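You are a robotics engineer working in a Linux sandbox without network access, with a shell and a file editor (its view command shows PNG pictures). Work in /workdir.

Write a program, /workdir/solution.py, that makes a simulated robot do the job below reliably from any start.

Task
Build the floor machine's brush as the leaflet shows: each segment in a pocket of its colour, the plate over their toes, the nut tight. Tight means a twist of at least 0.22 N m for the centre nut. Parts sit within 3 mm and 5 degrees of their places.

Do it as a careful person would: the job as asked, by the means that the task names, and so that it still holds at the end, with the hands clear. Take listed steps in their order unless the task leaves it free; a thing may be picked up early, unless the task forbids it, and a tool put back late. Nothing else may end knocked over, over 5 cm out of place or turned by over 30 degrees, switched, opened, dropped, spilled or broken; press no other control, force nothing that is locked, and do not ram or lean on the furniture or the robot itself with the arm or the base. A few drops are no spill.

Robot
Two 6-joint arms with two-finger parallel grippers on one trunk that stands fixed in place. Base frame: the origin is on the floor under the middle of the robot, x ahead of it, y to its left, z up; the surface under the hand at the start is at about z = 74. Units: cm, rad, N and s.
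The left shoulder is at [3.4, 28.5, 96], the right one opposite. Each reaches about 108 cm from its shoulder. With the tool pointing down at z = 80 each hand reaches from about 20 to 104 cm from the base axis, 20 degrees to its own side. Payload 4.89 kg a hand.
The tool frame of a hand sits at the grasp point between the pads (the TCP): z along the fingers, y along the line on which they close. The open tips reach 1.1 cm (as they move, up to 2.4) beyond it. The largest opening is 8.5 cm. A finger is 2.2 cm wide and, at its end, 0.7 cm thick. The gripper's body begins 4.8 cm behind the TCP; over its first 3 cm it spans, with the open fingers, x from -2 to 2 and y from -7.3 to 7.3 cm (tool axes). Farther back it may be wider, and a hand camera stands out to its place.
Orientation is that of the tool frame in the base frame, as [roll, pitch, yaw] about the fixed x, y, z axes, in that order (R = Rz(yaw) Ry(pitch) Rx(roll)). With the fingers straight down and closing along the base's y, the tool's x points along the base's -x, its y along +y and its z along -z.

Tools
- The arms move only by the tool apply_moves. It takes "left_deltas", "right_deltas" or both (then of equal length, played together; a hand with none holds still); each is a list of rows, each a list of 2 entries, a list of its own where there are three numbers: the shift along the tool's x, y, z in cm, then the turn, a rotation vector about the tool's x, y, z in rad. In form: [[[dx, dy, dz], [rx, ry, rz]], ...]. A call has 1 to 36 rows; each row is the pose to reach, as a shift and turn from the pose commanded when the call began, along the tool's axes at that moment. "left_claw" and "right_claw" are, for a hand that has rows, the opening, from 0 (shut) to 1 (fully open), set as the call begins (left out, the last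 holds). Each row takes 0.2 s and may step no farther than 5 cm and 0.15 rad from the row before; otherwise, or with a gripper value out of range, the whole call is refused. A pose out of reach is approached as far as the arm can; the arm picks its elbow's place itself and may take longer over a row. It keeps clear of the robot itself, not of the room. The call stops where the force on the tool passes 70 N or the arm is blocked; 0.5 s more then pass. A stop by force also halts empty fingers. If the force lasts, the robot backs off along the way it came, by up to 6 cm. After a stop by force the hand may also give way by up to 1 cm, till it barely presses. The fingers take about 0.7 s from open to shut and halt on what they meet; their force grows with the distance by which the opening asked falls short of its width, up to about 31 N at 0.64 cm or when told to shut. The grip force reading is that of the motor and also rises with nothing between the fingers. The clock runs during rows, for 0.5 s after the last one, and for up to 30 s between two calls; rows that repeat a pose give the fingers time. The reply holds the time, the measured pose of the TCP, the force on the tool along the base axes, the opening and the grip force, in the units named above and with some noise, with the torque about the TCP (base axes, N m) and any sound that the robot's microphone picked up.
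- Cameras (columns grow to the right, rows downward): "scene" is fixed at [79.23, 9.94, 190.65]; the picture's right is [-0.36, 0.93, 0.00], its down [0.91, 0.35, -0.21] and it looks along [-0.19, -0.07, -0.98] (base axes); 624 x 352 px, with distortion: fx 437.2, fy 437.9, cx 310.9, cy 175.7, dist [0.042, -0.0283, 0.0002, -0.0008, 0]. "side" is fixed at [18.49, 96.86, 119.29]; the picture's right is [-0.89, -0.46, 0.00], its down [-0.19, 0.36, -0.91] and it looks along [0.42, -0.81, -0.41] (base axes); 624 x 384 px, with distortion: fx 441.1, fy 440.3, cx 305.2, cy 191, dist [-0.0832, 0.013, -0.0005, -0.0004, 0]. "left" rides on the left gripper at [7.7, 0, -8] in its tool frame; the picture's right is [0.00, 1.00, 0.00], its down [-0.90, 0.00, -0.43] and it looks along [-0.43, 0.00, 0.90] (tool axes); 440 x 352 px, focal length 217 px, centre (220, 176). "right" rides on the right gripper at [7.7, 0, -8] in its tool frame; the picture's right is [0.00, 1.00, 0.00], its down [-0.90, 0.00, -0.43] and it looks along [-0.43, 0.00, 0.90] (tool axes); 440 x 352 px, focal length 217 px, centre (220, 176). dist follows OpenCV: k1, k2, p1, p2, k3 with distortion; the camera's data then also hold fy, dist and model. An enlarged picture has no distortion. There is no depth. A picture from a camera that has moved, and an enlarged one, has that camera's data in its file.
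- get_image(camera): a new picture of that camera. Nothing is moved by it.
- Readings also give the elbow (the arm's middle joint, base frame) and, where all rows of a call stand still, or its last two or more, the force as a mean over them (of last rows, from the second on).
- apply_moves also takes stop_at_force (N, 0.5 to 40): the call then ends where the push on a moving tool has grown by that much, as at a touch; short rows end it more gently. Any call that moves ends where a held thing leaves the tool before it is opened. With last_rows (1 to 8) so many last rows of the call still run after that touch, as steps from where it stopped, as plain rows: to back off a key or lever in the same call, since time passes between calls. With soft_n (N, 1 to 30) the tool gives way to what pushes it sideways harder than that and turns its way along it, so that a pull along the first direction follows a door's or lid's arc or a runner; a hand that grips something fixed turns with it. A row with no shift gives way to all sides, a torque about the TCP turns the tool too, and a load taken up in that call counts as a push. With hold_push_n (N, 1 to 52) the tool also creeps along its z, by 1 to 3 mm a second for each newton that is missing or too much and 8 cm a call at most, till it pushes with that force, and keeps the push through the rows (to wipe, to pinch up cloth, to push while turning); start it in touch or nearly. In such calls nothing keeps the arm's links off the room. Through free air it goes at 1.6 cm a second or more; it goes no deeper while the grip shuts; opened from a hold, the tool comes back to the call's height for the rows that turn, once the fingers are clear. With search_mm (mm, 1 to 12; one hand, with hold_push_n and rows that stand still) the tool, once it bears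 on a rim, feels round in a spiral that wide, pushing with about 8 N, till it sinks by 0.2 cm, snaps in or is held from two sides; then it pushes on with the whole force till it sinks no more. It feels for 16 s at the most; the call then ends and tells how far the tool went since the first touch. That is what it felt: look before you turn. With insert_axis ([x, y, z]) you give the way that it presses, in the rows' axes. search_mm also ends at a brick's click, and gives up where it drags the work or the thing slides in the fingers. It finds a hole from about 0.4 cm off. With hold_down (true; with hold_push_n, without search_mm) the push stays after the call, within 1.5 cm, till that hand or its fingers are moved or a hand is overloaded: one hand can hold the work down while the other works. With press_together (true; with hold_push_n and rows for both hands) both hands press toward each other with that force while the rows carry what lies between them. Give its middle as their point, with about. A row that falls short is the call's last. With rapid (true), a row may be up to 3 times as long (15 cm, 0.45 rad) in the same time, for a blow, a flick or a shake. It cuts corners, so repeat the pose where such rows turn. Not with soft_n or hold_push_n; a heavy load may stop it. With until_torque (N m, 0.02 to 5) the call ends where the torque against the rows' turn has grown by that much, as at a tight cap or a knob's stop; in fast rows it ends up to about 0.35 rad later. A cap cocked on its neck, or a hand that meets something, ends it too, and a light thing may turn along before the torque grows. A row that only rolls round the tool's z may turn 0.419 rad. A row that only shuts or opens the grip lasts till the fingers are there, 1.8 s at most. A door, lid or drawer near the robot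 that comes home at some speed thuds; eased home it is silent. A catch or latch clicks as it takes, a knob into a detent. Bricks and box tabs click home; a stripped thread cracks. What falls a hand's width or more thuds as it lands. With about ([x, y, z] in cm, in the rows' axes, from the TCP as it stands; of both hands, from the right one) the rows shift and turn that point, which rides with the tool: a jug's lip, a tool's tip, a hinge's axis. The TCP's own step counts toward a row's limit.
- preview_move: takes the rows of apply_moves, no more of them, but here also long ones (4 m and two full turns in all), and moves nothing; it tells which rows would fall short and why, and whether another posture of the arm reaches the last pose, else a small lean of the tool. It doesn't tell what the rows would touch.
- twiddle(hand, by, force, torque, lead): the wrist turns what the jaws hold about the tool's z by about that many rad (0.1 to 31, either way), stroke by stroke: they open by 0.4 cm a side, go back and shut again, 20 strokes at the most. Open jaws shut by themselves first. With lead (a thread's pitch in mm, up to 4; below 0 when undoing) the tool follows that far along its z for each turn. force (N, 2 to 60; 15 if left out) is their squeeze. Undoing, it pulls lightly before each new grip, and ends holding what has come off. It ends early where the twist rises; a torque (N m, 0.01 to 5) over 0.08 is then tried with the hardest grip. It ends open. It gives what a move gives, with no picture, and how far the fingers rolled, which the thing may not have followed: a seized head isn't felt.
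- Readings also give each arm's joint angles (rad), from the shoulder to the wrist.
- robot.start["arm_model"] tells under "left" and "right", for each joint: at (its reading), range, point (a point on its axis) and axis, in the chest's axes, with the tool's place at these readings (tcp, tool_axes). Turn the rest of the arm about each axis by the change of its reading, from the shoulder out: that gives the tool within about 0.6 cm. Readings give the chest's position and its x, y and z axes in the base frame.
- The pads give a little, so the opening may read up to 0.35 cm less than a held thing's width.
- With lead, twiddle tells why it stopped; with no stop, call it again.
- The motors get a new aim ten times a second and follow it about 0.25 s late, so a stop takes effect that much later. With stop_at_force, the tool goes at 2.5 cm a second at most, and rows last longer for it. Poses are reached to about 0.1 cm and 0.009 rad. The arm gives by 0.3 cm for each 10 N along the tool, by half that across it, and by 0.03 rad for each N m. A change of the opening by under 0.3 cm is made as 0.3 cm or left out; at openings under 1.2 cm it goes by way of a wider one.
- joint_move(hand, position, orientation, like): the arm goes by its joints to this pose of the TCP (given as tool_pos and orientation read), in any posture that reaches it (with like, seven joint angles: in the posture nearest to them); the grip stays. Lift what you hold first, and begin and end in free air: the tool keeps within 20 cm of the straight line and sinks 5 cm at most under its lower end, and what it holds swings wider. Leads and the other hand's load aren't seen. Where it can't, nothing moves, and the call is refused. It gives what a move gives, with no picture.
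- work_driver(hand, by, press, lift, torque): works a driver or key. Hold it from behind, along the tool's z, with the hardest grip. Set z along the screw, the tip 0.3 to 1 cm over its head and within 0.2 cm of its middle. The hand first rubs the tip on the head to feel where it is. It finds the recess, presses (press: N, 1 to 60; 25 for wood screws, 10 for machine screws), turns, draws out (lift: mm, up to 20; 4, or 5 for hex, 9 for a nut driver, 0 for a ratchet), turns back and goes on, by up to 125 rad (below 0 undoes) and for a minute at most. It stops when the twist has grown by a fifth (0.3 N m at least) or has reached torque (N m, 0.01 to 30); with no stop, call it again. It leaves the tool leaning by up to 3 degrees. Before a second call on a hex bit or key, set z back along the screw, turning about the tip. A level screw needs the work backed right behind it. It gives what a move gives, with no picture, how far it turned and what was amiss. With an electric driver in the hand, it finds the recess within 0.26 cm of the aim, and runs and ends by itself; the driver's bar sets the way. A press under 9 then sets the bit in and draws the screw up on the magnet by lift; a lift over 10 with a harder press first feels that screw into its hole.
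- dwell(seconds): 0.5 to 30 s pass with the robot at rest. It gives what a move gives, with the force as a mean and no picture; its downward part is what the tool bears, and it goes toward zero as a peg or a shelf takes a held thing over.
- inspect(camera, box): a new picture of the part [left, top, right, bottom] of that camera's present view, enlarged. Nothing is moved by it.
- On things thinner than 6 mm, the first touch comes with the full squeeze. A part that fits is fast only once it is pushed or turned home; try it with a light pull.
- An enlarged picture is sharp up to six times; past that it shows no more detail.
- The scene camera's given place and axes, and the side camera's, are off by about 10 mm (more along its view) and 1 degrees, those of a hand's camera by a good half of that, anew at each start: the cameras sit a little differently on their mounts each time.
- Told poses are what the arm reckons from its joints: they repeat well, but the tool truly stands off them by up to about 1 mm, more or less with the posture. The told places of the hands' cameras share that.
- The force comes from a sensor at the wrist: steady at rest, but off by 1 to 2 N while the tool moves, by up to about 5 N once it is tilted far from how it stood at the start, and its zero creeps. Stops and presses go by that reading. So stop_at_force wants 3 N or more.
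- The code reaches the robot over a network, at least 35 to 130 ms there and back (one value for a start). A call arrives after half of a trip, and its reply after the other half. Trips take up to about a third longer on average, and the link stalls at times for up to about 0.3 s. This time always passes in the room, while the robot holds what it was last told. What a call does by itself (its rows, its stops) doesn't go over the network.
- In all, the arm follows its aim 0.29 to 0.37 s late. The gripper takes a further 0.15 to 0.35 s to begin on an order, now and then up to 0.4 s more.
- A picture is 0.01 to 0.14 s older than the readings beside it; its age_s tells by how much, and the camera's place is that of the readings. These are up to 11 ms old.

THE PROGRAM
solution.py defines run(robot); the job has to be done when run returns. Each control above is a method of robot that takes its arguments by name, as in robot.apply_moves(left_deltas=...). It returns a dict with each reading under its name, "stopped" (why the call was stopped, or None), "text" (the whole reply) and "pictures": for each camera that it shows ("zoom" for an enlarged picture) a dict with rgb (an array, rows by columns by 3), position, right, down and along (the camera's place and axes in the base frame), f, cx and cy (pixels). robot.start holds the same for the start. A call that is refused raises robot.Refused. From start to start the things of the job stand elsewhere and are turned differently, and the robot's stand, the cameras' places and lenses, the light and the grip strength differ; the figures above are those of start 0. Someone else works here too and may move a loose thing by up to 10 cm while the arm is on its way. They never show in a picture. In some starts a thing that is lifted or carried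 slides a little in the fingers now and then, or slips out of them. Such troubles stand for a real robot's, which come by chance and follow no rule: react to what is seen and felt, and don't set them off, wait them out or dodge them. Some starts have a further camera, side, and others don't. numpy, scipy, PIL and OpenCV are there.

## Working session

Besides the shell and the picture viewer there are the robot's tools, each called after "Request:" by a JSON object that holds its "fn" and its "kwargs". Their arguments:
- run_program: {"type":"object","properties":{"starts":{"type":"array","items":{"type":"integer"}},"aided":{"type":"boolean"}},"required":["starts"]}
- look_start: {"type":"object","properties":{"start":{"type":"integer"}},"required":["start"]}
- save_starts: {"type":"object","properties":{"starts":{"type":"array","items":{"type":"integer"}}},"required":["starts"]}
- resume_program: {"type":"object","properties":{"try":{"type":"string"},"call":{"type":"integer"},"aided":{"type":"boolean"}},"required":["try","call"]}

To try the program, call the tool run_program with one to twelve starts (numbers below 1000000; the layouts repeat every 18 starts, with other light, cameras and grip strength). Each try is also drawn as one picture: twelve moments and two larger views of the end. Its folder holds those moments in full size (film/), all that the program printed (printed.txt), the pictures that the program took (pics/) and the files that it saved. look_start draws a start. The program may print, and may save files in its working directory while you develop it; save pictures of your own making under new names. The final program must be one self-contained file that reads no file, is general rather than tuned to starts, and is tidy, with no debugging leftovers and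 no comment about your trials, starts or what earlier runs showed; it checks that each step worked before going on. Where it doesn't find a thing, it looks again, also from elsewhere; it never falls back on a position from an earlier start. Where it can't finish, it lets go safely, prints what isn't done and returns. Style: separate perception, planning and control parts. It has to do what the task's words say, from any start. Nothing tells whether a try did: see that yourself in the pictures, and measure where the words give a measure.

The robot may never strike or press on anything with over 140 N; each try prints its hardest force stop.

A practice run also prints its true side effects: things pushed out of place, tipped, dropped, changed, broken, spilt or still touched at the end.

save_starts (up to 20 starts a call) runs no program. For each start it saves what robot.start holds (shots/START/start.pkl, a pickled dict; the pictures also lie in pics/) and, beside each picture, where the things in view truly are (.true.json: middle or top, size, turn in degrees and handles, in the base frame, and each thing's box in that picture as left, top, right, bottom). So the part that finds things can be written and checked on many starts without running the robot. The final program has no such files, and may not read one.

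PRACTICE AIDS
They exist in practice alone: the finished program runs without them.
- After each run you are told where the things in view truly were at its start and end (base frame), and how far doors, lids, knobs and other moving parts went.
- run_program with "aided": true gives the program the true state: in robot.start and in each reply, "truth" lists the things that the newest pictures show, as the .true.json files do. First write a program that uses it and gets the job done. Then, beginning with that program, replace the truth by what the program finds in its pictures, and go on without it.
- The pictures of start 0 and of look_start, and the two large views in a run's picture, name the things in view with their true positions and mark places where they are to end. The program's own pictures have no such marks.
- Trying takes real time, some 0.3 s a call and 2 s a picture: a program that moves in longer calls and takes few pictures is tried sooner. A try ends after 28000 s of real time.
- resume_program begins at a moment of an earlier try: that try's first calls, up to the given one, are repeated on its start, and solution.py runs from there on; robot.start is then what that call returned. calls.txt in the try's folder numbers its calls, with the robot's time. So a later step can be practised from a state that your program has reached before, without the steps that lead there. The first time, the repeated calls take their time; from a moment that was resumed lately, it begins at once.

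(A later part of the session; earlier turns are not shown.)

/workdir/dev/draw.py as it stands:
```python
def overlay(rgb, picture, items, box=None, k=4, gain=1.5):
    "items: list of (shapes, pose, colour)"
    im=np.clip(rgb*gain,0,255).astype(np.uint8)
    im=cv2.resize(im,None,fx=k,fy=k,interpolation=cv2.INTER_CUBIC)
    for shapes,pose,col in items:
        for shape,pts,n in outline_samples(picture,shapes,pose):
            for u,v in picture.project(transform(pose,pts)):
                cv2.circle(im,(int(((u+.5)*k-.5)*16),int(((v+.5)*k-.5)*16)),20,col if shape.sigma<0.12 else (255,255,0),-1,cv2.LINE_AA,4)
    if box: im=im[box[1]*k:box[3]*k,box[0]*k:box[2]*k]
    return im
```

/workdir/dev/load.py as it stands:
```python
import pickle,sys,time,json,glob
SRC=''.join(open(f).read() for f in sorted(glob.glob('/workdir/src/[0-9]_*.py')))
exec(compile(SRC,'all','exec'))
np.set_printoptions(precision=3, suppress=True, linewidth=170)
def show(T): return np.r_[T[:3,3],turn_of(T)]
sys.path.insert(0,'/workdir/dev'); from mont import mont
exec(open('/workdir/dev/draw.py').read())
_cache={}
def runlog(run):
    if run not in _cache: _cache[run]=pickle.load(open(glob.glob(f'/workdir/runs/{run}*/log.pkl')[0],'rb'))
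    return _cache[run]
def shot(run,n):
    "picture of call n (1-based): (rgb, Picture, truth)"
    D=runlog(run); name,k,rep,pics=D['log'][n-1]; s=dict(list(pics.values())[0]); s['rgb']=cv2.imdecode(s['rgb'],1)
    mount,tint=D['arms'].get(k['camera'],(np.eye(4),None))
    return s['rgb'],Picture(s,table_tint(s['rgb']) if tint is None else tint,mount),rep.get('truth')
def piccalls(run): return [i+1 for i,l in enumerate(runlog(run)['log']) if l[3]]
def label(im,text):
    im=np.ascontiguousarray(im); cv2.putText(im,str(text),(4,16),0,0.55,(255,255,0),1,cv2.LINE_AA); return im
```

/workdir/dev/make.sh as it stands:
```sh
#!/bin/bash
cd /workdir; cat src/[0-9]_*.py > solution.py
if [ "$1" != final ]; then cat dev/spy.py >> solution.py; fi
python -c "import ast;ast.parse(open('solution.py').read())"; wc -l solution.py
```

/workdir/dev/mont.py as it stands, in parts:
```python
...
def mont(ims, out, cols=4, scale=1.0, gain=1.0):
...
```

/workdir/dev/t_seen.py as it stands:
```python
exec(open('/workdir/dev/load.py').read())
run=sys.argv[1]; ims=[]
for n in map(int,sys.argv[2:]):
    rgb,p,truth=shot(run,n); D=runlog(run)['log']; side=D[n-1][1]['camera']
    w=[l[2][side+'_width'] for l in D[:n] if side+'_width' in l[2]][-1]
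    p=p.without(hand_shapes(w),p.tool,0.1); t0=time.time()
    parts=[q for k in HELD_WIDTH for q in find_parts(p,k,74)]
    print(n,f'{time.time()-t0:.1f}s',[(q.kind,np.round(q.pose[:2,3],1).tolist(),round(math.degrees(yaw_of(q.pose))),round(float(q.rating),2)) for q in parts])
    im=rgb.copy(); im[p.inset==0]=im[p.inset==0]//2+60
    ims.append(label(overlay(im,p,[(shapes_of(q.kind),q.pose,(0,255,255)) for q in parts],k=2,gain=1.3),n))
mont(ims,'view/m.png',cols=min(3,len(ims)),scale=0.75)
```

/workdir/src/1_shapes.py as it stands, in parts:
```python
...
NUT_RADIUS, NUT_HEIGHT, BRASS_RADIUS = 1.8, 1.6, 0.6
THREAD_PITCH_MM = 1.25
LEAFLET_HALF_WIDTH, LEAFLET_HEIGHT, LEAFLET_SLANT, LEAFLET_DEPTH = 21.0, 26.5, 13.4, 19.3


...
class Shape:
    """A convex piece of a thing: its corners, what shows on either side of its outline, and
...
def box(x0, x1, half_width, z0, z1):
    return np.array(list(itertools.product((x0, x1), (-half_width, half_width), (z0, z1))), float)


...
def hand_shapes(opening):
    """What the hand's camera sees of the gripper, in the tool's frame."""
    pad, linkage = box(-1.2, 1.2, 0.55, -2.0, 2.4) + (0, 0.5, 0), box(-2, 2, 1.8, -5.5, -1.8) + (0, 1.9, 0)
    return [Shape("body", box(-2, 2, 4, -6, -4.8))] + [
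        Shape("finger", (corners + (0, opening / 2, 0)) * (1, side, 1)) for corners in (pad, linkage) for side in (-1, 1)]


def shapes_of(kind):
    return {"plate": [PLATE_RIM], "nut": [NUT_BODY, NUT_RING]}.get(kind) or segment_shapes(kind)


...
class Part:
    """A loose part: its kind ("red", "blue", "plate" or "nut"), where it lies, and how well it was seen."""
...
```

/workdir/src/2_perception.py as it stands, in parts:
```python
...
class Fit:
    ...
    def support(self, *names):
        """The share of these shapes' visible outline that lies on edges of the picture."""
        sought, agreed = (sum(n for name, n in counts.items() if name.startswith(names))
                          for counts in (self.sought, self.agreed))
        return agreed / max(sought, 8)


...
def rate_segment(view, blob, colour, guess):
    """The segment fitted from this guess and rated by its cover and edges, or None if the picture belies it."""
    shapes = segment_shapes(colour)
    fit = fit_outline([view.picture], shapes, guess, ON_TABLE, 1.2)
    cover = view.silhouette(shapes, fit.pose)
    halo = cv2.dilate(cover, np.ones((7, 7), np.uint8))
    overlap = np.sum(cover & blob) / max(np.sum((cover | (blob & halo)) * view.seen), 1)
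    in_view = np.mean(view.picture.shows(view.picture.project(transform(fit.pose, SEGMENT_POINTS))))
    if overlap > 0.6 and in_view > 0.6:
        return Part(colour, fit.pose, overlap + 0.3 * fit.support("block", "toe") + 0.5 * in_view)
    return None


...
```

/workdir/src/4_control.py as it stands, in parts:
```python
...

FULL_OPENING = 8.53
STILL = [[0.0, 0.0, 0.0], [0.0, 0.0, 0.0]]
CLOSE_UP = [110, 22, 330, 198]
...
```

View /workdir/view/m.png

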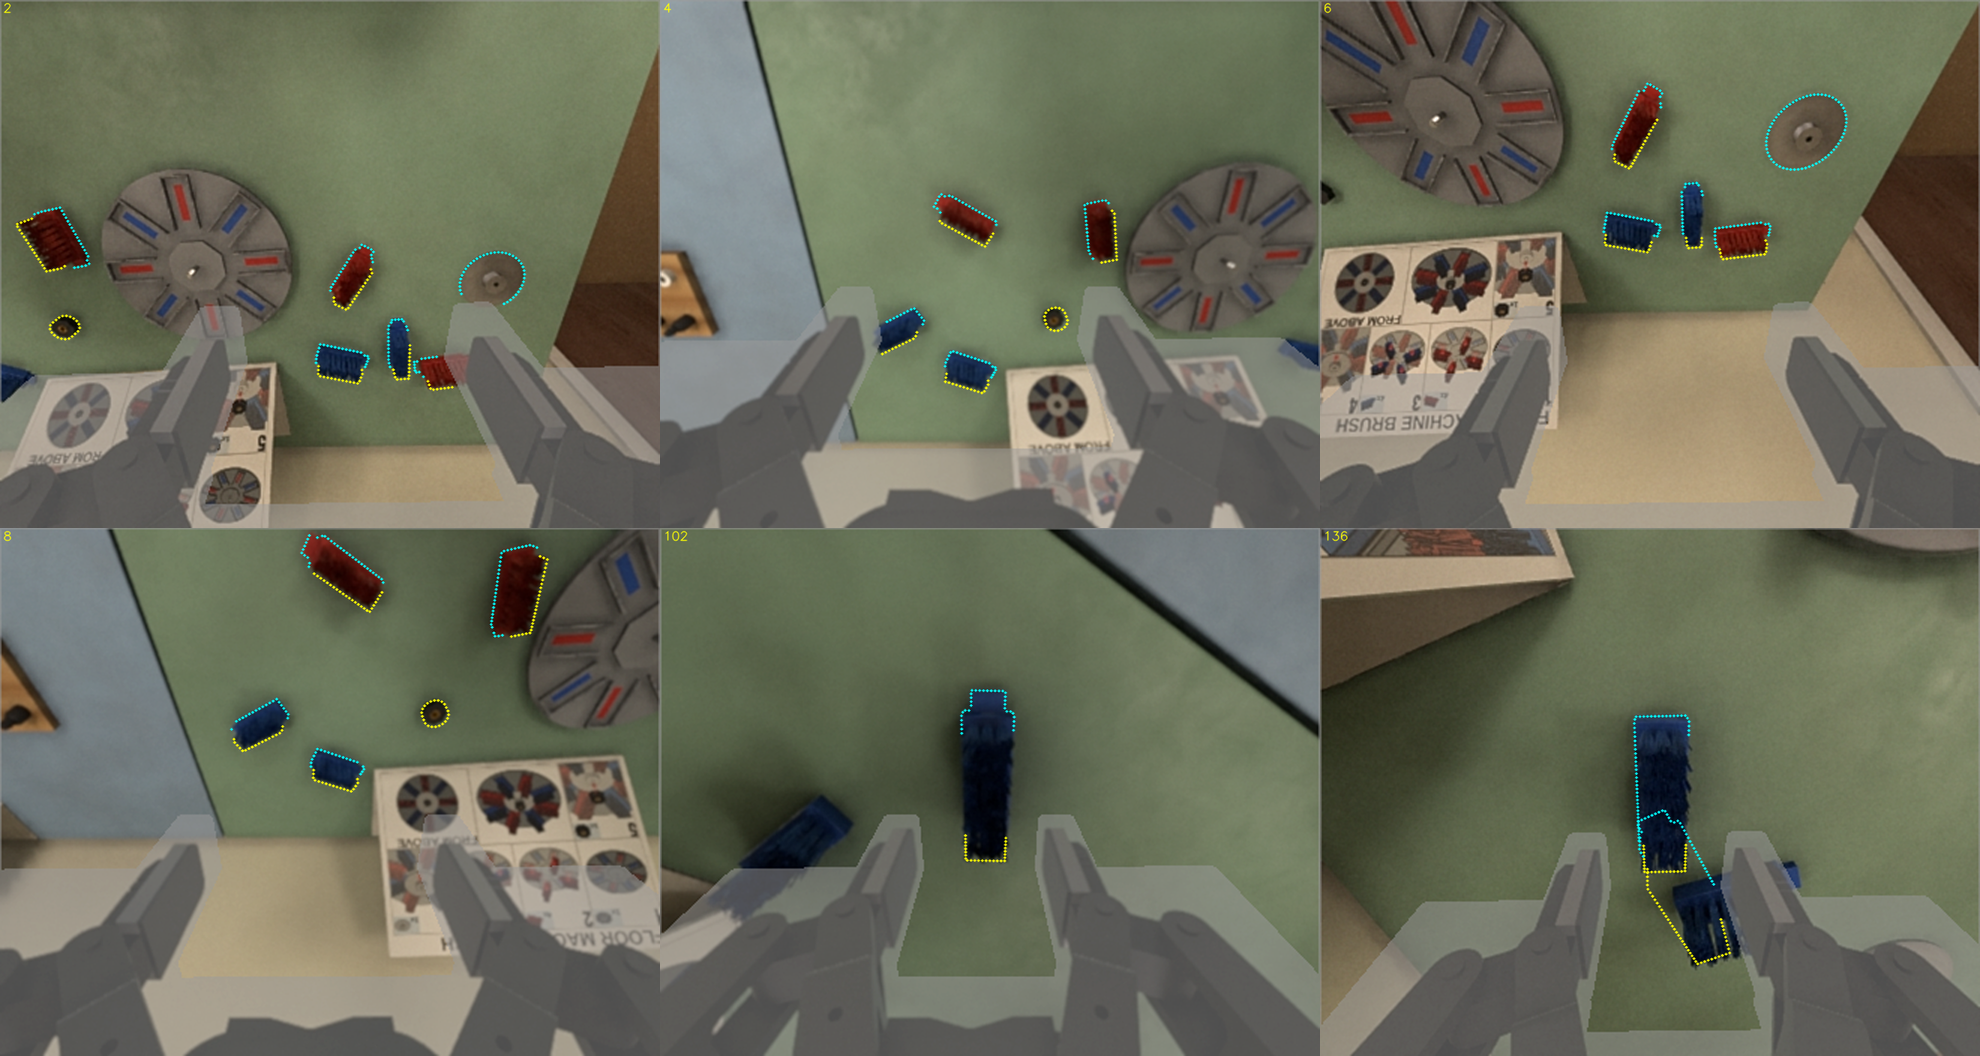

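```bash
cd /workdir && python - <<'EOF'
p='src/1_shapes.py'; s=open(p).read()
old=s[s.index('    pad, linkage = box(-1.2'):s.index('def shapes_of')]
s=s.replace(old,'''    back = 1.36 * (opening / FULL_OPENING) ** 2.6
    pad = box(-1.15, 1.15, 0.45, -1.4 - back, 2.45 - back) + (0, opening / 2 + 0.4, 0)
    linkage = np.vstack([box(-1.35, 1.35, 1.0, -1.5 - back, -1.5 - back) + (0, opening / 2 + 0.6, 0),
                         box(-1.9, 1.9, 2.4, -5.5, -5.5) + (0, opening / 4 + 3, 0)])
    return [Shape("body", box(-2, 2, 4, -7, -5.5))] + [
        Shape("finger", corners * (1, side, 1)) for corners in (pad, linkage) for side in (-1, 1)]


''')
s=s.replace("THREAD_PITCH_MM = 1.25\n","THREAD_PITCH_MM = 1.25\nFULL_OPENING = 8.53\n")
open(p,'w').write(s)
p='src/4_control.py'; s=open(p).read()
s=s.replace("FULL_OPENING = 8.53\n","")
open(p,'w').write(s)
p='src/2_perception.py'; s=open(p).read()
s=s.replace('''    if overlap > 0.6 and in_view > 0.6:
        return Part(colour, fit.pose, overlap + 0.3 * fit.support("block", "toe") + 0.5 * in_view)
    return None
''','''    rating = overlap + 0.3 * fit.support("block", "toe") + 0.5 * in_view
    return Part(colour, fit.pose, rating) if rating > 1.33 and in_view > 0.6 else None
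''')
open(p,'w').write(s)
EOF
python dev/t_seen.py 009 2 8 136; dev/make.sh
```

```text
2 0.7s [('red', [56.9, 31.0], -29, 1.58), ('red', [50.9, -11.6], -169, 1.54), ('red', [75.7, 48.2], -81, 1.5), ('blue', [70.7, 39.1], 4, 1.61), ('blue', [73.9, 29.6], -105, 1.6), ('plate', [58.9, 53.3], 0, 1.98), ('nut', [66.5, -17.0], 0, 1.21)]
8 0.6s [('red', [50.9, -11.1], -168, 1.59), ('red', [48.4, -30.9], 59, 1.56), ('blue', [68.1, -43.1], 120, 1.58), ('blue', [76.9, -30.6], -113, 1.54), ('nut', [66.6, -16.3], 0, 1.37)]
136 0.4s [('blue', [73.7, 29.6], -104, 1.68)]
1432 solution.py
```

View /workdir/view/m.png

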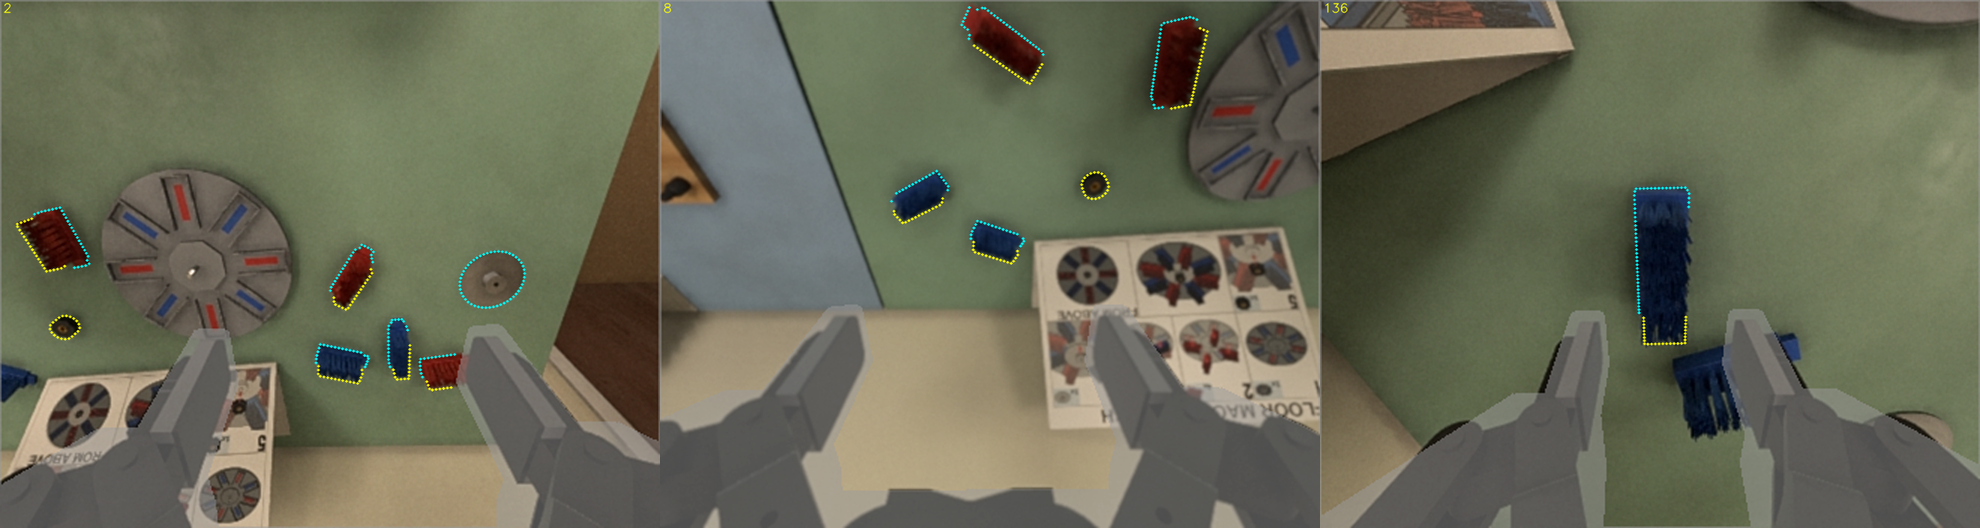

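Request:
{"fn": "run_program", "kwargs": {"starts": [0,1,2,4], "aided": true}}

```text
start 0: the program ran to its end; ended at 583 s after 204 calls; force stops 0; side effects: none; picture: runs/010_start0/film.png
truly, at the start (base frame, cm): brush disc middle [54.9, 7.7, 76.5], turned 3.0 degrees; brush segment middle [75.4, 47.9, 76.5], turned -81.0 degrees; brush segment middle [70.4, 38.9, 76.5], turned 3.0 degrees; brush segment middle [48.3, -31.0, 76.5], turned 60.0 degrees; brush segment middle [73.7, 29.5, 76.5], turned -105.0 degrees; brush segment middle [50.8, -11.4, 76.5], turned -169.0 degrees; brush segment middle [67.8, -43.0, 76.5], turned 119.0 degrees; brush segment middle [56.6, 30.9, 76.5], turned -31.0 degrees; brush segment middle [76.7, -30.8, 76.5], turned -113.0 degrees; clamp plate middle [58.8, 53.2, 74.8], turned 55.0 degrees; centre nut middle [66.2, -16.7, 74.8], turned -38.0 degrees; brush leaflet middle [86.1, -2.6, 87.3], turned -86.0 degrees
truly, at the end (base frame, cm): brush disc middle [54.9, 7.7, 76.5], turned 3.0 degrees; brush segment middle [54.4, 16.2, 78.0], turned 93.0 degrees; brush segment middle [60.5, 14.0, 78.0], turned 48.0 degrees; brush segment middle [55.5, -0.8, 78.0], turned -87.0 degrees; brush segment middle [49.3, 1.3, 78.0], turned -132.0 degrees; brush segment middle [63.4, 8.2, 78.0], turned 3.0 degrees; brush segment middle [48.6, 13.3, 78.0], turned 139.0 degrees; brush segment middle [46.4, 7.2, 78.0], turned -177.0 degrees; brush segment middle [61.3, 2.0, 78.0], turned -42.0 degrees; clamp plate middle [55.0, 7.7, 77.0], turned 55.0 degrees; centre nut middle [54.9, 7.7, 78.6], turned -58.0 degrees
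blue: it is not where it was
The brush is built.
calls 204 robot 583s real 269s

start 1: the program ran to its end; ended at 542 s after 202 calls; force stops 0; side effects: none; picture: runs/010_start1/film.png
truly, at the start (base frame, cm): brush disc middle [61.9, -3.7, 76.5], turned 1.0 degrees; brush segment middle [47.2, 18.9, 76.5], turned 76.0 degrees; brush segment middle [89.8, 35.8, 76.5], turned 170.0 degrees; brush segment middle [53.5, -30.5, 76.5], turned -142.0 degrees; brush segment middle [74.1, 21.1, 76.5], turned 180.0 degrees; brush segment middle [68.6, -22.7, 76.5], turned 1.0 degrees; brush segment middle [67.0, -53.3, 76.5], turned 176.0 degrees; brush segment middle [64.2, 28.5, 76.5], turned 96.0 degrees; brush segment middle [71.8, -42.2, 76.5], turned 13.0 degrees; clamp plate middle [88.1, 19.0, 74.8], turned 19.0 degrees; centre nut middle [67.0, -31.3, 74.8], turned 94.0 degrees
truly, at the end (base frame, cm): brush disc middle [61.9, -3.7, 76.5], turned 1.0 degrees; brush segment middle [62.1, -12.3, 78.0], turned -89.0 degrees; brush segment middle [55.9, 2.2, 78.0], turned 136.0 degrees; brush segment middle [53.4, -3.8, 78.0], turned -179.0 degrees; brush segment middle [67.9, 2.4, 78.0], turned 46.0 degrees; brush segment middle [70.5, -3.6, 78.0], turned 1.0 degrees; brush segment middle [68.1, -9.6, 78.0], turned -44.0 degrees; brush segment middle [61.8, 4.7, 78.0], turned 91.0 degrees; brush segment middle [56.0, -9.8, 78.0], turned -134.0 degrees; clamp plate middle [62.0, -3.7, 77.0], turned 19.0 degrees; centre nut middle [61.9, -3.7, 78.6], turned 2.0 degrees
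blue: it is not where it was
The brush is built.
calls 202 robot 542s real 262s

start 2: the program ran to its end; ended at 533 s after 244 calls; force stops 0; side effects: none; picture: runs/010_start2/film.png
truly, at the start (base frame, cm): brush disc middle [77.1, 0.4, 76.5], turned -88.0 degrees; brush segment middle [99.5, 26.2, 76.5], turned -111.0 degrees; brush segment middle [87.0, 34.9, 76.5], turned -137.0 degrees; brush segment middle [70.4, -42.2, 76.5], turned -99.0 degrees; brush segment middle [70.2, 45.4, 76.5], turned 83.0 degrees; brush segment middle [61.2, -22.0, 76.5], turned 171.0 degrees; brush segment middle [101.0, -36.0, 76.5], turned 78.0 degrees; brush segment middle [75.3, 33.9, 76.5], turned 25.0 degrees; brush segment middle [82.0, -37.3, 76.5], turned -12.0 degrees; clamp plate middle [70.2, 22.8, 74.8], turned 159.0 degrees; centre nut middle [67.4, -57.5, 74.8], turned -147.0 degrees
truly, at the end (base frame, cm): brush disc middle [77.3, 0.6, 76.5], turned -88.0 degrees; brush segment middle [85.7, 0.8, 77.9], turned 1.0 degrees; brush segment middle [71.4, -5.6, 77.9], turned -133.0 degrees; brush segment middle [77.5, -7.9, 77.9], turned -88.0 degrees; brush segment middle [71.1, 6.4, 77.9], turned 137.0 degrees; brush segment middle [77.0, 9.0, 77.9], turned 92.0 degrees; brush segment middle [83.1, 6.7, 77.9], turned 47.0 degrees; brush segment middle [68.8, 0.3, 77.9], turned -178.0 degrees; brush segment middle [83.4, -5.3, 77.9], turned -44.0 degrees; clamp plate middle [70.2, 22.8, 74.8], turned 159.0 degrees; centre nut middle [67.4, -57.5, 74.8], turned -147.0 degrees
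plate: it is not where it was
plate: it is not where it was
plate: it is not where it was
plate: it is not where it was
plate: it is not where it was
plate: it is not where it was
plate: it is not where it was
plate: it is not where it was
plate: it is not where it was
Stopped: a plate part would not go to its place
Not done: the plate is not on; the nut is not tight
calls 244 robot 533s real 239s

start 4: the program ran to its end; ended at 786 s after 247 calls; force stops 0; side effects: none; picture: runs/010_start4/film.png
truly, at the start (base frame, cm): brush disc middle [75.5, 6.0, 76.5], turned -90.0 degrees; brush segment middle [82.8, 45.4, 76.5], turned -78.0 degrees; brush segment middle [66.6, 29.9, 76.5], turned 124.0 degrees; brush segment middle [86.1, -14.0, 76.5], turned 145.0 degrees; brush segment middle [94.0, 44.9, 76.5], turned -154.0 degrees; brush segment middle [63.3, -16.6, 76.5], turned 168.0 degrees; brush segment middle [63.2, -38.2, 76.5], turned -85.0 degrees; brush segment middle [67.0, 45.4, 76.5], turned -34.0 degrees; brush segment middle [80.9, -30.4, 76.5], turned 96.0 degrees; clamp plate middle [84.5, 28.7, 74.8], turned 114.0 degrees; centre nut middle [100.1, -21.1, 74.8], turned -179.0 degrees; brush leaflet middle [103.4, 6.0, 87.3], turned -90.0 degrees
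truly, at the end (base frame, cm): brush disc middle [75.6, 5.8, 76.5], turned -91.0 degrees; brush segment middle [84.1, 5.7, 78.0], turned 0.0 degrees; brush segment middle [81.7, 11.8, 78.0], turned 44.0 degrees; brush segment middle [67.1, 5.9, 78.0], turned 179.0 degrees; brush segment middle [69.6, -0.1, 78.0], turned -136.0 degrees; brush segment middle [75.5, -2.7, 78.0], turned -91.0 degrees; brush segment middle [81.5, -0.2, 78.0], turned -46.0 degrees; brush segment middle [75.7, 14.3, 78.0], turned 89.0 degrees; brush segment middle [69.7, 11.9, 78.0], turned 135.0 degrees; clamp plate middle [75.6, 5.8, 77.0], turned 114.0 degrees; centre nut middle [75.6, 5.8, 78.6], turned 125.0 degrees
truly, parts that move: light switch rocker turns from -7 (shut) to 7 (open) degrees: 7 at the start, 7 to 7 on the way, 7 at the end
red: it is not where it was
plate: it is not where it was
plate: it is not where it was
plate: it is not where it was
plate: it is not where it was
plate: it is not where it was
Stopped: the nut did not come tight
Not done: the nut is not tight
calls 247 robot 786s real 379s
```

```bash
cd /workdir; for s in 0 1; do echo == $s; grep -v "_claw" runs/010_start$s/trace.txt | cut -c1-230 | grep -B7 -A1 SETBACK; done; echo; grep -v "_claw" runs/010_start0/trace.txt | cut -c1-230 | sed -n '/PICK plate/,$p'; echo == 2;  grep -v "_claw" runs/010_start2/trace.txt | cut -c1-200 | grep -E "calib|lowered|PICK|hold_push|home" | head -42; echo == 4; grep -v "_claw" runs/010_start4/trace.txt | cut -c1-230 | sed -n '/PICK nut/,$p'
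```

```text
== 0
[142 283s] held [2 0 0 0 0 0] 1.0 (53.39,6.20,82.61,-131.5) ([53.4, 6.1, 85.1], -132.0, 1)
[142 283s] disc True (54.95,7.76,75.42,3.2) ([54.9, 7.7, 76.5], 3.0, 0)
[146 291s]    apply_moves {'stop_at_force': 7} [48.94, 0.96, 78.66] w 3.0 F [0.3, -0.2, 0.7] stopped in row 13 (left hand): force 
[146 291s] lowered 0.0
[146 291s] home True [-0.03  0.01  0.  ]
[148 295s] PICK blue (73.09,42.26,74.02,-85.0) left pocket 1  3.14 -0.24 0 16.7
[150 300s] seen [('blue', '(70.46,38.94,74.02,3.1)', 1.61, ([70.4, 38.9, 76.5], 3.0, 0))]
[150 300s] SETBACK it is not where it was
[150 300s] PICK blue (70.60,39.05,74.02,4.3) left pocket 1  3.14 0 0 0.8
== 1
[124 230s] held [-1  0  0  0  0  0] 1.0 (63.32,-5.24,82.64,-44.0) ([63.4, -5.2, 85.2], -44.0, 1)
[124 230s] disc True (61.80,-3.76,75.36,1.0) ([61.9, -3.7, 76.5], 1.0, 0)
[128 238s]    apply_moves {'stop_at_force': 7} [68.47, -10.04, 78.6] w 2.99 F [0.6, 0.5, 1.0] stopped in row 13 (right hand): force 
[128 238s] lowered -0.0
[128 238s] home True [0.02 0.04 0.  ]
[131 246s] PICK blue (90.21,35.92,73.96,172.0) left pocket 3  0 0 0 1.0
[133 250s] seen [('blue', '(93.68,41.15,73.96,155.0)', 1.51, ([93.6, 41.1, 76.5], 155.0, 0))]
[133 250s] SETBACK it is not where it was
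[133 250s] PICK blue (93.68,41.15,73.96,155.0) left pocket 3  0 0 0 1.6

[165 328s] PICK plate (58.95,53.28,74.02,0.0) left pocket None  0.0 0 0 1.4
[167 333s] seen [('plate', '(58.88,53.20,74.02,0.0)', 1.54, ([58.8, 53.2, 74.8], 55.0, 0))]
[171 341s] held [-7 -3  0  0  0  0] 1.0 (58.87,53.19,74.02,0.3) ([58.8, 53.2, 74.8], 55.0, 0)
[176 356s] held [0 0 0 0 0 0] 0.91 (47.94,7.70,91.71,0.0) ([47.9, 7.7, 92.5], 55.0, 0)
[177 356s] disc True (55.04,7.75,75.42,3.3) ([54.9, 7.7, 76.5], 3.0, 0)
[181 367s]    apply_moves {'stop_at_force': 7} [55.07, 7.68, 79.07] w 3.21 F [0.7, 0.1, -1.7] stopped in row 27 (left hand): force 
[181 367s] lowered 0.14
[181 367s] home True [-0.   -0.03  0.14]
[185 378s] PICK nut (66.55,-16.28,74.02,0.0) right pocket None  0.79 0 0 3.2
[187 383s] seen [('nut', '(66.29,-16.53,74.02,0.0)', 2.08, ([66.2, -16.7, 74.8], -38.0, 0))]
[191 390s] held [-3 -4  0  0  0  0] 1.0 (66.29,-16.55,74.02,0.2) ([66.3, -16.7, 74.8], -38.0, 0)
[194 395s] held [0 0 0 0 0 0] 1.0 (54.16,5.51,91.30,22.4) ([54.2, 5.3, 92.1], -15.0, 0)
[195 395s] disc True (54.95,7.83,75.42,3.5) ([54.9, 7.7, 76.5], 3.0, 0)
[199 402s]    apply_moves {'stop_at_force': 7} [54.96, 7.77, 81.32] w 3.77 F [0.0, 0.6, 1.1] stopped in row 9 (right hand): force 
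[199 402s] lowered 0.06
[199 402s] home True [-0.02 -0.    0.06]
[200 466s]    twiddle {'hand': 'right', 'by': 20, 'force': 15, 'torque': 0.32, 'lead': 1.25} [54.9, 7.67, 81.04] w 5.64 F [0.2, 1.5, 0.8]  15.708
[201 531s]    twiddle {'hand': 'right', 'by': 20, 'force': 15, 'torque': 0.32, 'lead': 1.25} [54.95, 7.68, 80.68] w 5.64 F [-0.2, 1.4, 0.0]  15.708
[202 578s]    twiddle {'hand': 'right', 'by': 20, 'force': 15, 'torque': 0.32, 'lead': 1.25} [54.88, 7.66, 80.66] w 5.52 F [0.3, 1.3, 0.6] the twist at the wrist rose to the torque asked for 6.702
== 2
[21 29s] calib [0.433, 0.226, -0.392, -0.007, 0.007, 0.002] (77.24,0.54,75.42,2.1) 0.1 ([77.1, 0.4, 76.5], -88.0, 0)
[34 52s] calib [0.216, 0.241, 0.059, 0.001, -0.003, 0.006] (77.15,0.40,75.41,2.2) 0.11 ([77.1, 0.4, 76.5], -88.0, 0)
[34 52s] PICK red (75.64,33.87,74.02,22.9) left pocket 4  3.14 0 0 0.4
[48 85s] lowered -0.0
[48 85s] home True [-0.02  0.01 -0.  ]
[52 95s] PICK red (70.63,-42.05,74.02,-98.2) right pocket 6  0 0 0 0.0
[65 119s] lowered 0.06
[65 119s] home True [ 0.04 -0.02  0.06]
[67 123s] PICK red (61.51,-21.72,74.02,171.6) right pocket 2  0 0 0 1.0
[80 146s] lowered 0.66
[81 164s]    apply_moves {'hold_push_n': 9, 'search_mm': 3} [77.02, 9.14, 78.68] w 3.0 F [0.6, 4.2, 7.1]  
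[81 164s] home True [-0.3  -0.21 -0.03]
[84 173s] PICK red (100.09,26.74,74.02,-112.9) left pocket 0 relay 0 -0.12 0.22 115.7
[95 200s] PICK red (95.00,27.00,74.02,-156.6) left pocket 0  3.14 0 0 1.9
[110 232s] lowered -0.01
[110 232s] home True [ 0.03 -0.   -0.01]
[112 236s] PICK blue (70.28,45.51,74.02,83.5) left pocket 3  3.14 0 0 0.8
[125 260s] lowered 0.01
[125 260s] home True [-0.01 -0.01  0.01]
[127 263s] PICK blue (87.31,34.94,74.02,-138.2) left pocket 5  3.14 0 0 1.0
[142 294s] lowered 0.57
[143 311s]    apply_moves {'hold_push_n': 9, 'search_mm': 3} [71.05, -6.05, 78.59] w 3.0 F [-1.2, 3.9, 7.4]  
[143 311s] home True [-0.22 -0.12 -0.08]
[146 320s] PICK blue (82.25,-37.08,74.02,-11.1) right pocket 7  3.14 0 0 0.9
[159 344s] lowered 0.01
[159 344s] home True [0.02 0.04 0.01]
[161 347s] PICK blue (101.15,-35.87,74.02,79.8) right pocket 1 relay 3.14 0 0.22 107.7
[172 376s] PICK blue (95.00,-39.00,74.02,77.6) right pocket 1  3.14 -0.12 0 4.7
[185 397s] lowered 0.65
[186 400s]    apply_moves {'hold_push_n': 9, 'search_mm': 3} [83.49, 7.1, 78.78] w 3.0 F [-1.5, -0.1, 2.6] stopped in row 12 (right hand): it sank and bears again, or is held from two sides; the comma
[186 400s] home True [-0.01 -0.    0.03]
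[189 409s] PICK plate (70.45,23.11,74.02,0.0) left pocket None  0.39 0 0 1.8
[195 422s] PICK plate (70.21,22.80,74.02,0.0) left pocket None  0.39 0 0 1.8
[201 435s] PICK plate (70.19,22.81,74.02,0.0) left pocket None  0.39 0 0 1.8
[207 449s] PICK plate (70.20,22.80,74.02,0.0) left pocket None  0.39 0 0 1.8
[213 462s] PICK plate (70.18,22.82,74.02,0.0) left pocket None  0.39 0 0 1.8
[219 476s] PICK plate (70.18,22.82,74.02,0.0) left pocket None  0.39 0 0 1.8
[225 489s] PICK plate (70.20,22.81,74.02,0.0) left pocket None  0.39 0 0 1.8
[231 503s] PICK plate (70.21,22.81,74.02,0.0) left pocket None  0.39 0 0 1.8
[237 516s] PICK plate (70.22,22.81,74.02,0.0) left pocket None  0.39 0 0 1.8
== 4
[212 474s] PICK nut (99.96,-21.01,73.95,0.0) right pocket None relay 3.93 -0.24 0 108.0
[214 478s] seen [('nut', '(100.07,-20.97,73.95,0.0)', 1.71, ([100.1, -21.1, 74.8], -179.0, 0))]
[221 500s]    apply_moves {'stop_at_force': 4} [91.6, -27.55, 76.9] w 3.82 F [0.8, 1.3, 1.6] stopped in row 21 (right hand): force 
[223 504s] PICK nut (92.00,-27.00,73.95,0.0) right pocket None  1.57 0 0 2.7
[225 510s] seen [('nut', '(92.06,-26.97,73.95,0.0)', 1.81, ([92.0, -27.1, 74.8], -179.0, 0))]
[229 518s] held [1 0 0 0 0 0] 1.0 (92.07,-27.01,73.95,-0.2) ([92.0, -27.1, 74.8], -179.0, 0)
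[232 523s] held [0 0 0 0 0 0] 1.0 (75.63,3.47,91.16,-0.2) ([75.6, 3.3, 92.0], -179.0, 0)
[233 523s] disc True (75.66,5.94,75.35,-0.7) ([75.6, 5.8, 76.5], -91.0, 0)
[237 530s]    apply_moves {'stop_at_force': 7} [75.63, 5.81, 81.22] w 3.82 F [0.6, 0.6, 1.5] stopped in row 10 (right hand): force 
[237 530s] lowered 0.07
[237 530s] home True [-0.    0.01  0.07]
[238 596s]    twiddle {'hand': 'right', 'by': 20, 'force': 15, 'torque': 0.32, 'lead': 1.25} [75.6, 5.8, 80.96] w 5.69 F [0.9, 1.6, 0.1]  16.406
[239 662s]    twiddle {'hand': 'right', 'by': 20, 'force': 15, 'torque': 0.32, 'lead': 1.25} [75.61, 5.78, 80.7] w 5.69 F [1.0, 1.2, -0.7]  15.708
[240 713s]    twiddle {'hand': 'right', 'by': 20, 'force': 15, 'torque': 0.32, 'lead': 1.25} [75.62, 5.78, 80.7] w 5.65 F [1.7, 1.5, -0.3] the twist at the wrist rose to the torque asked for 6.301
[241 727s]    twiddle {'hand': 'right', 'by': 20, 'force': 15, 'torque': 0.32, 'lead': 1.25} [75.61, 5.78, 80.7] w 5.33 F [1.3, 0.3, -0.7] the twist at the wrist rose to the torque asked for 0.0
[242 740s]    twiddle {'hand': 'right', 'by': 20, 'force': 15, 'torque': 0.32, 'lead': 1.25} [75.61, 5.77, 80.7] w 5.33 F [1.4, 0.4, -0.5] the twist at the wrist rose to the torque asked for 0.0
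[243 753s]    twiddle {'hand': 'right', 'by': 20, 'force': 15, 'torque': 0.32, 'lead': 1.25} [75.6, 5.77, 80.71] w 5.33 F [0.7, 0.9, 0.1] the twist at the wrist rose to the torque asked for 0.0
[244 766s]    twiddle {'hand': 'right', 'by': 20, 'force': 15, 'torque': 0.32, 'lead': 1.25} [75.6, 5.77, 80.71] w 5.33 F [1.3, 0.2, -0.7] the twist at the wrist rose to the torque asked for 0.0
[245 780s]    twiddle {'hand': 'right', 'by': 20, 'force': 15, 'torque': 0.32, 'lead': 1.25} [75.59, 5.77, 80.72] w 5.33 F [0.5, 0.9, -0.2] the twist at the wrist rose to the torque asked for 0.0
```

View /workdir/runs/010_start0/film.png

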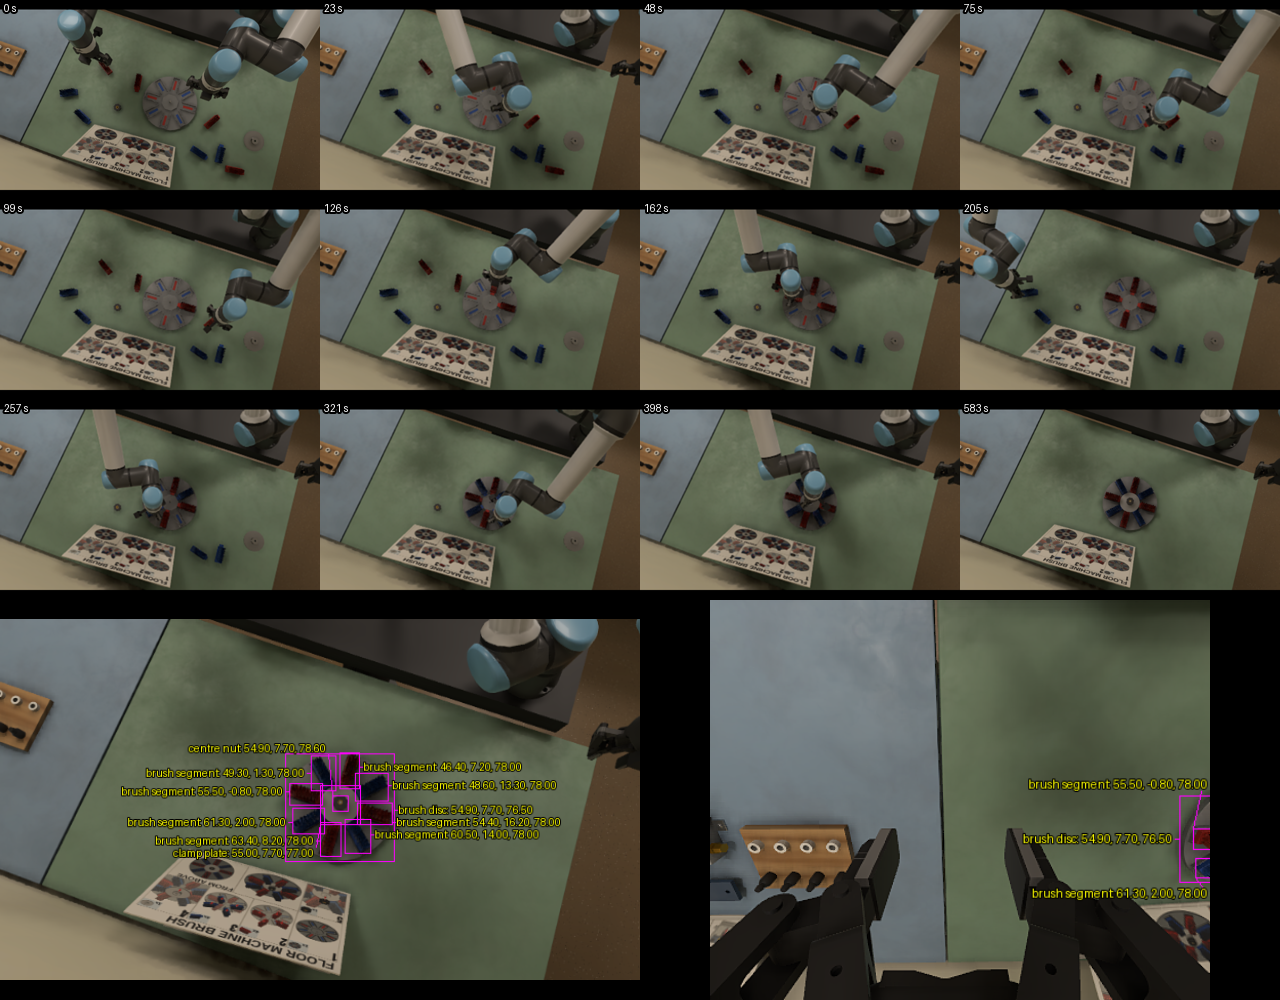

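```bash
cd /workdir && grep -n "PICK plate" -A4 runs/010_start4/trace.txt | cut -c1-150 | head -12; grep -n "PICK" -A3 runs/010_start4/trace.txt | grep -B2 -A3 SETB | cut -c1-190 | head -8; grep -n "73.09,42.26" runs/010_start0/trace.txt | cut -c1-250; cat > dev/t_maps.py <<'EOF'
exec(open('/workdir/dev/load.py').read())
ims=[]
for a in sys.argv[1:]:
    run,n=a.split(':'); rgb,p,truth=shot(run,int(n))
    ims+=[label(np.clip(rgb*1.3,0,255).astype(np.uint8),a),(np.dstack([p.maps['red']+p.maps['brass'],p.maps['table']*0.7+p.maps['brass'],p.maps['blue']]).clip(0,1)*255).astype(np.uint8)]
mont(ims,'view/m.png',cols=4)
EOF
python - <<'EOF'
exec(open('/workdir/dev/load.py').read())
print(piccalls('010_start2')[-22:],piccalls('010_start4')[-22:])
EOF
```

```text
73:[163 362s] PICK plate (84.92,28.64,73.95,0.0) left pocket None  0.39 0 0 1.5
74-[165 364s] SEARCH plate
75-[168 371s] seen [('plate', '(84.70,28.68,73.95,0.0)', 2.0, ([84.5, 28.7, 74.8], 114.0, 0))]
76-[168 371s] SETBACK it is not where it was
77:[168 371s] PICK plate (84.70,28.68,73.95,0.0) left pocket None  0.39 0 0 1.5
78-[171 379s] SEARCH plate
79-[174 386s] seen [('plate', '(84.68,28.68,73.95,0.0)', 2.0, ([84.5, 28.7, 74.8], 114.0, 0))]
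80-[174 386s] SETBACK it is not where it was
81:[174 386s] PICK plate (84.68,28.68,73.95,0.0) left pocket None  0.39 0 0 1.5
82-[177 393s] SEARCH plate
83-[180 400s] seen [('plate', '(84.70,28.69,73.95,0.0)', 2.0, ([84.5, 28.7, 74.8], 114.0, 0))]
84-[180 400s] SETBACK it is not where it was
13:[51 112s] PICK red (67.65,41.43,73.95,53.0) left pocket 2  3.14 -0.24 0 11.4
14-[53 115s] seen [('red', '(67.19,45.49,73.95,-34.5)', 1.64, ([67.0, 45.4, 76.5], -34.0, 0))]
15-[53 115s] SETBACK it is not where it was
16:[53 115s] PICK red (67.42,45.46,73.95,-33.6) left pocket 2  0 0 0 0.3
17-[55 120s] seen [('red', '(67.05,45.52,73.95,-34.5)', 1.62, ([67.0, 45.4, 76.5], -34.0, 0))]
18-[59 128s] held [-1 -4  0  0  0  0] 1.0 (67.10,45.46,73.95,-34.4) ([67.0, 45.5, 76.6], -35.0, 0)
--
74-[165 364s] SEARCH plate
53:[135 270s] seen [('blue', '(73.66,29.62,74.02,-104.2)', 1.69, ([73.7, 29.5, 76.5], -105.0, 0)), ('blue', '(73.09,42.26,74.02,-85.0)', 1.6, ([70.4, 38.9, 76.5], 3.0, 0))]
60:[148 295s] PICK blue (73.09,42.26,74.02,-85.0) left pocket 1  3.14 -0.24 0 16.7
[163, 174, 178, 181, 192, 195, 198, 201, 204, 207, 210, 213, 216, 219, 222, 225, 228, 231, 234, 237, 240, 243] [150, 154, 157, 165, 168, 171, 174, 177, 180, 183, 186, 189, 192, 195, 199, 202, 203, 214, 225, 229, 232, 233]
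```

```bash
cd /workdir && python dev/t_maps.py 010_start2:192 010_start2:195 010_start4:165 010_start4:195 010_start0:135 010_start0:167
```

```text
(no output)
```

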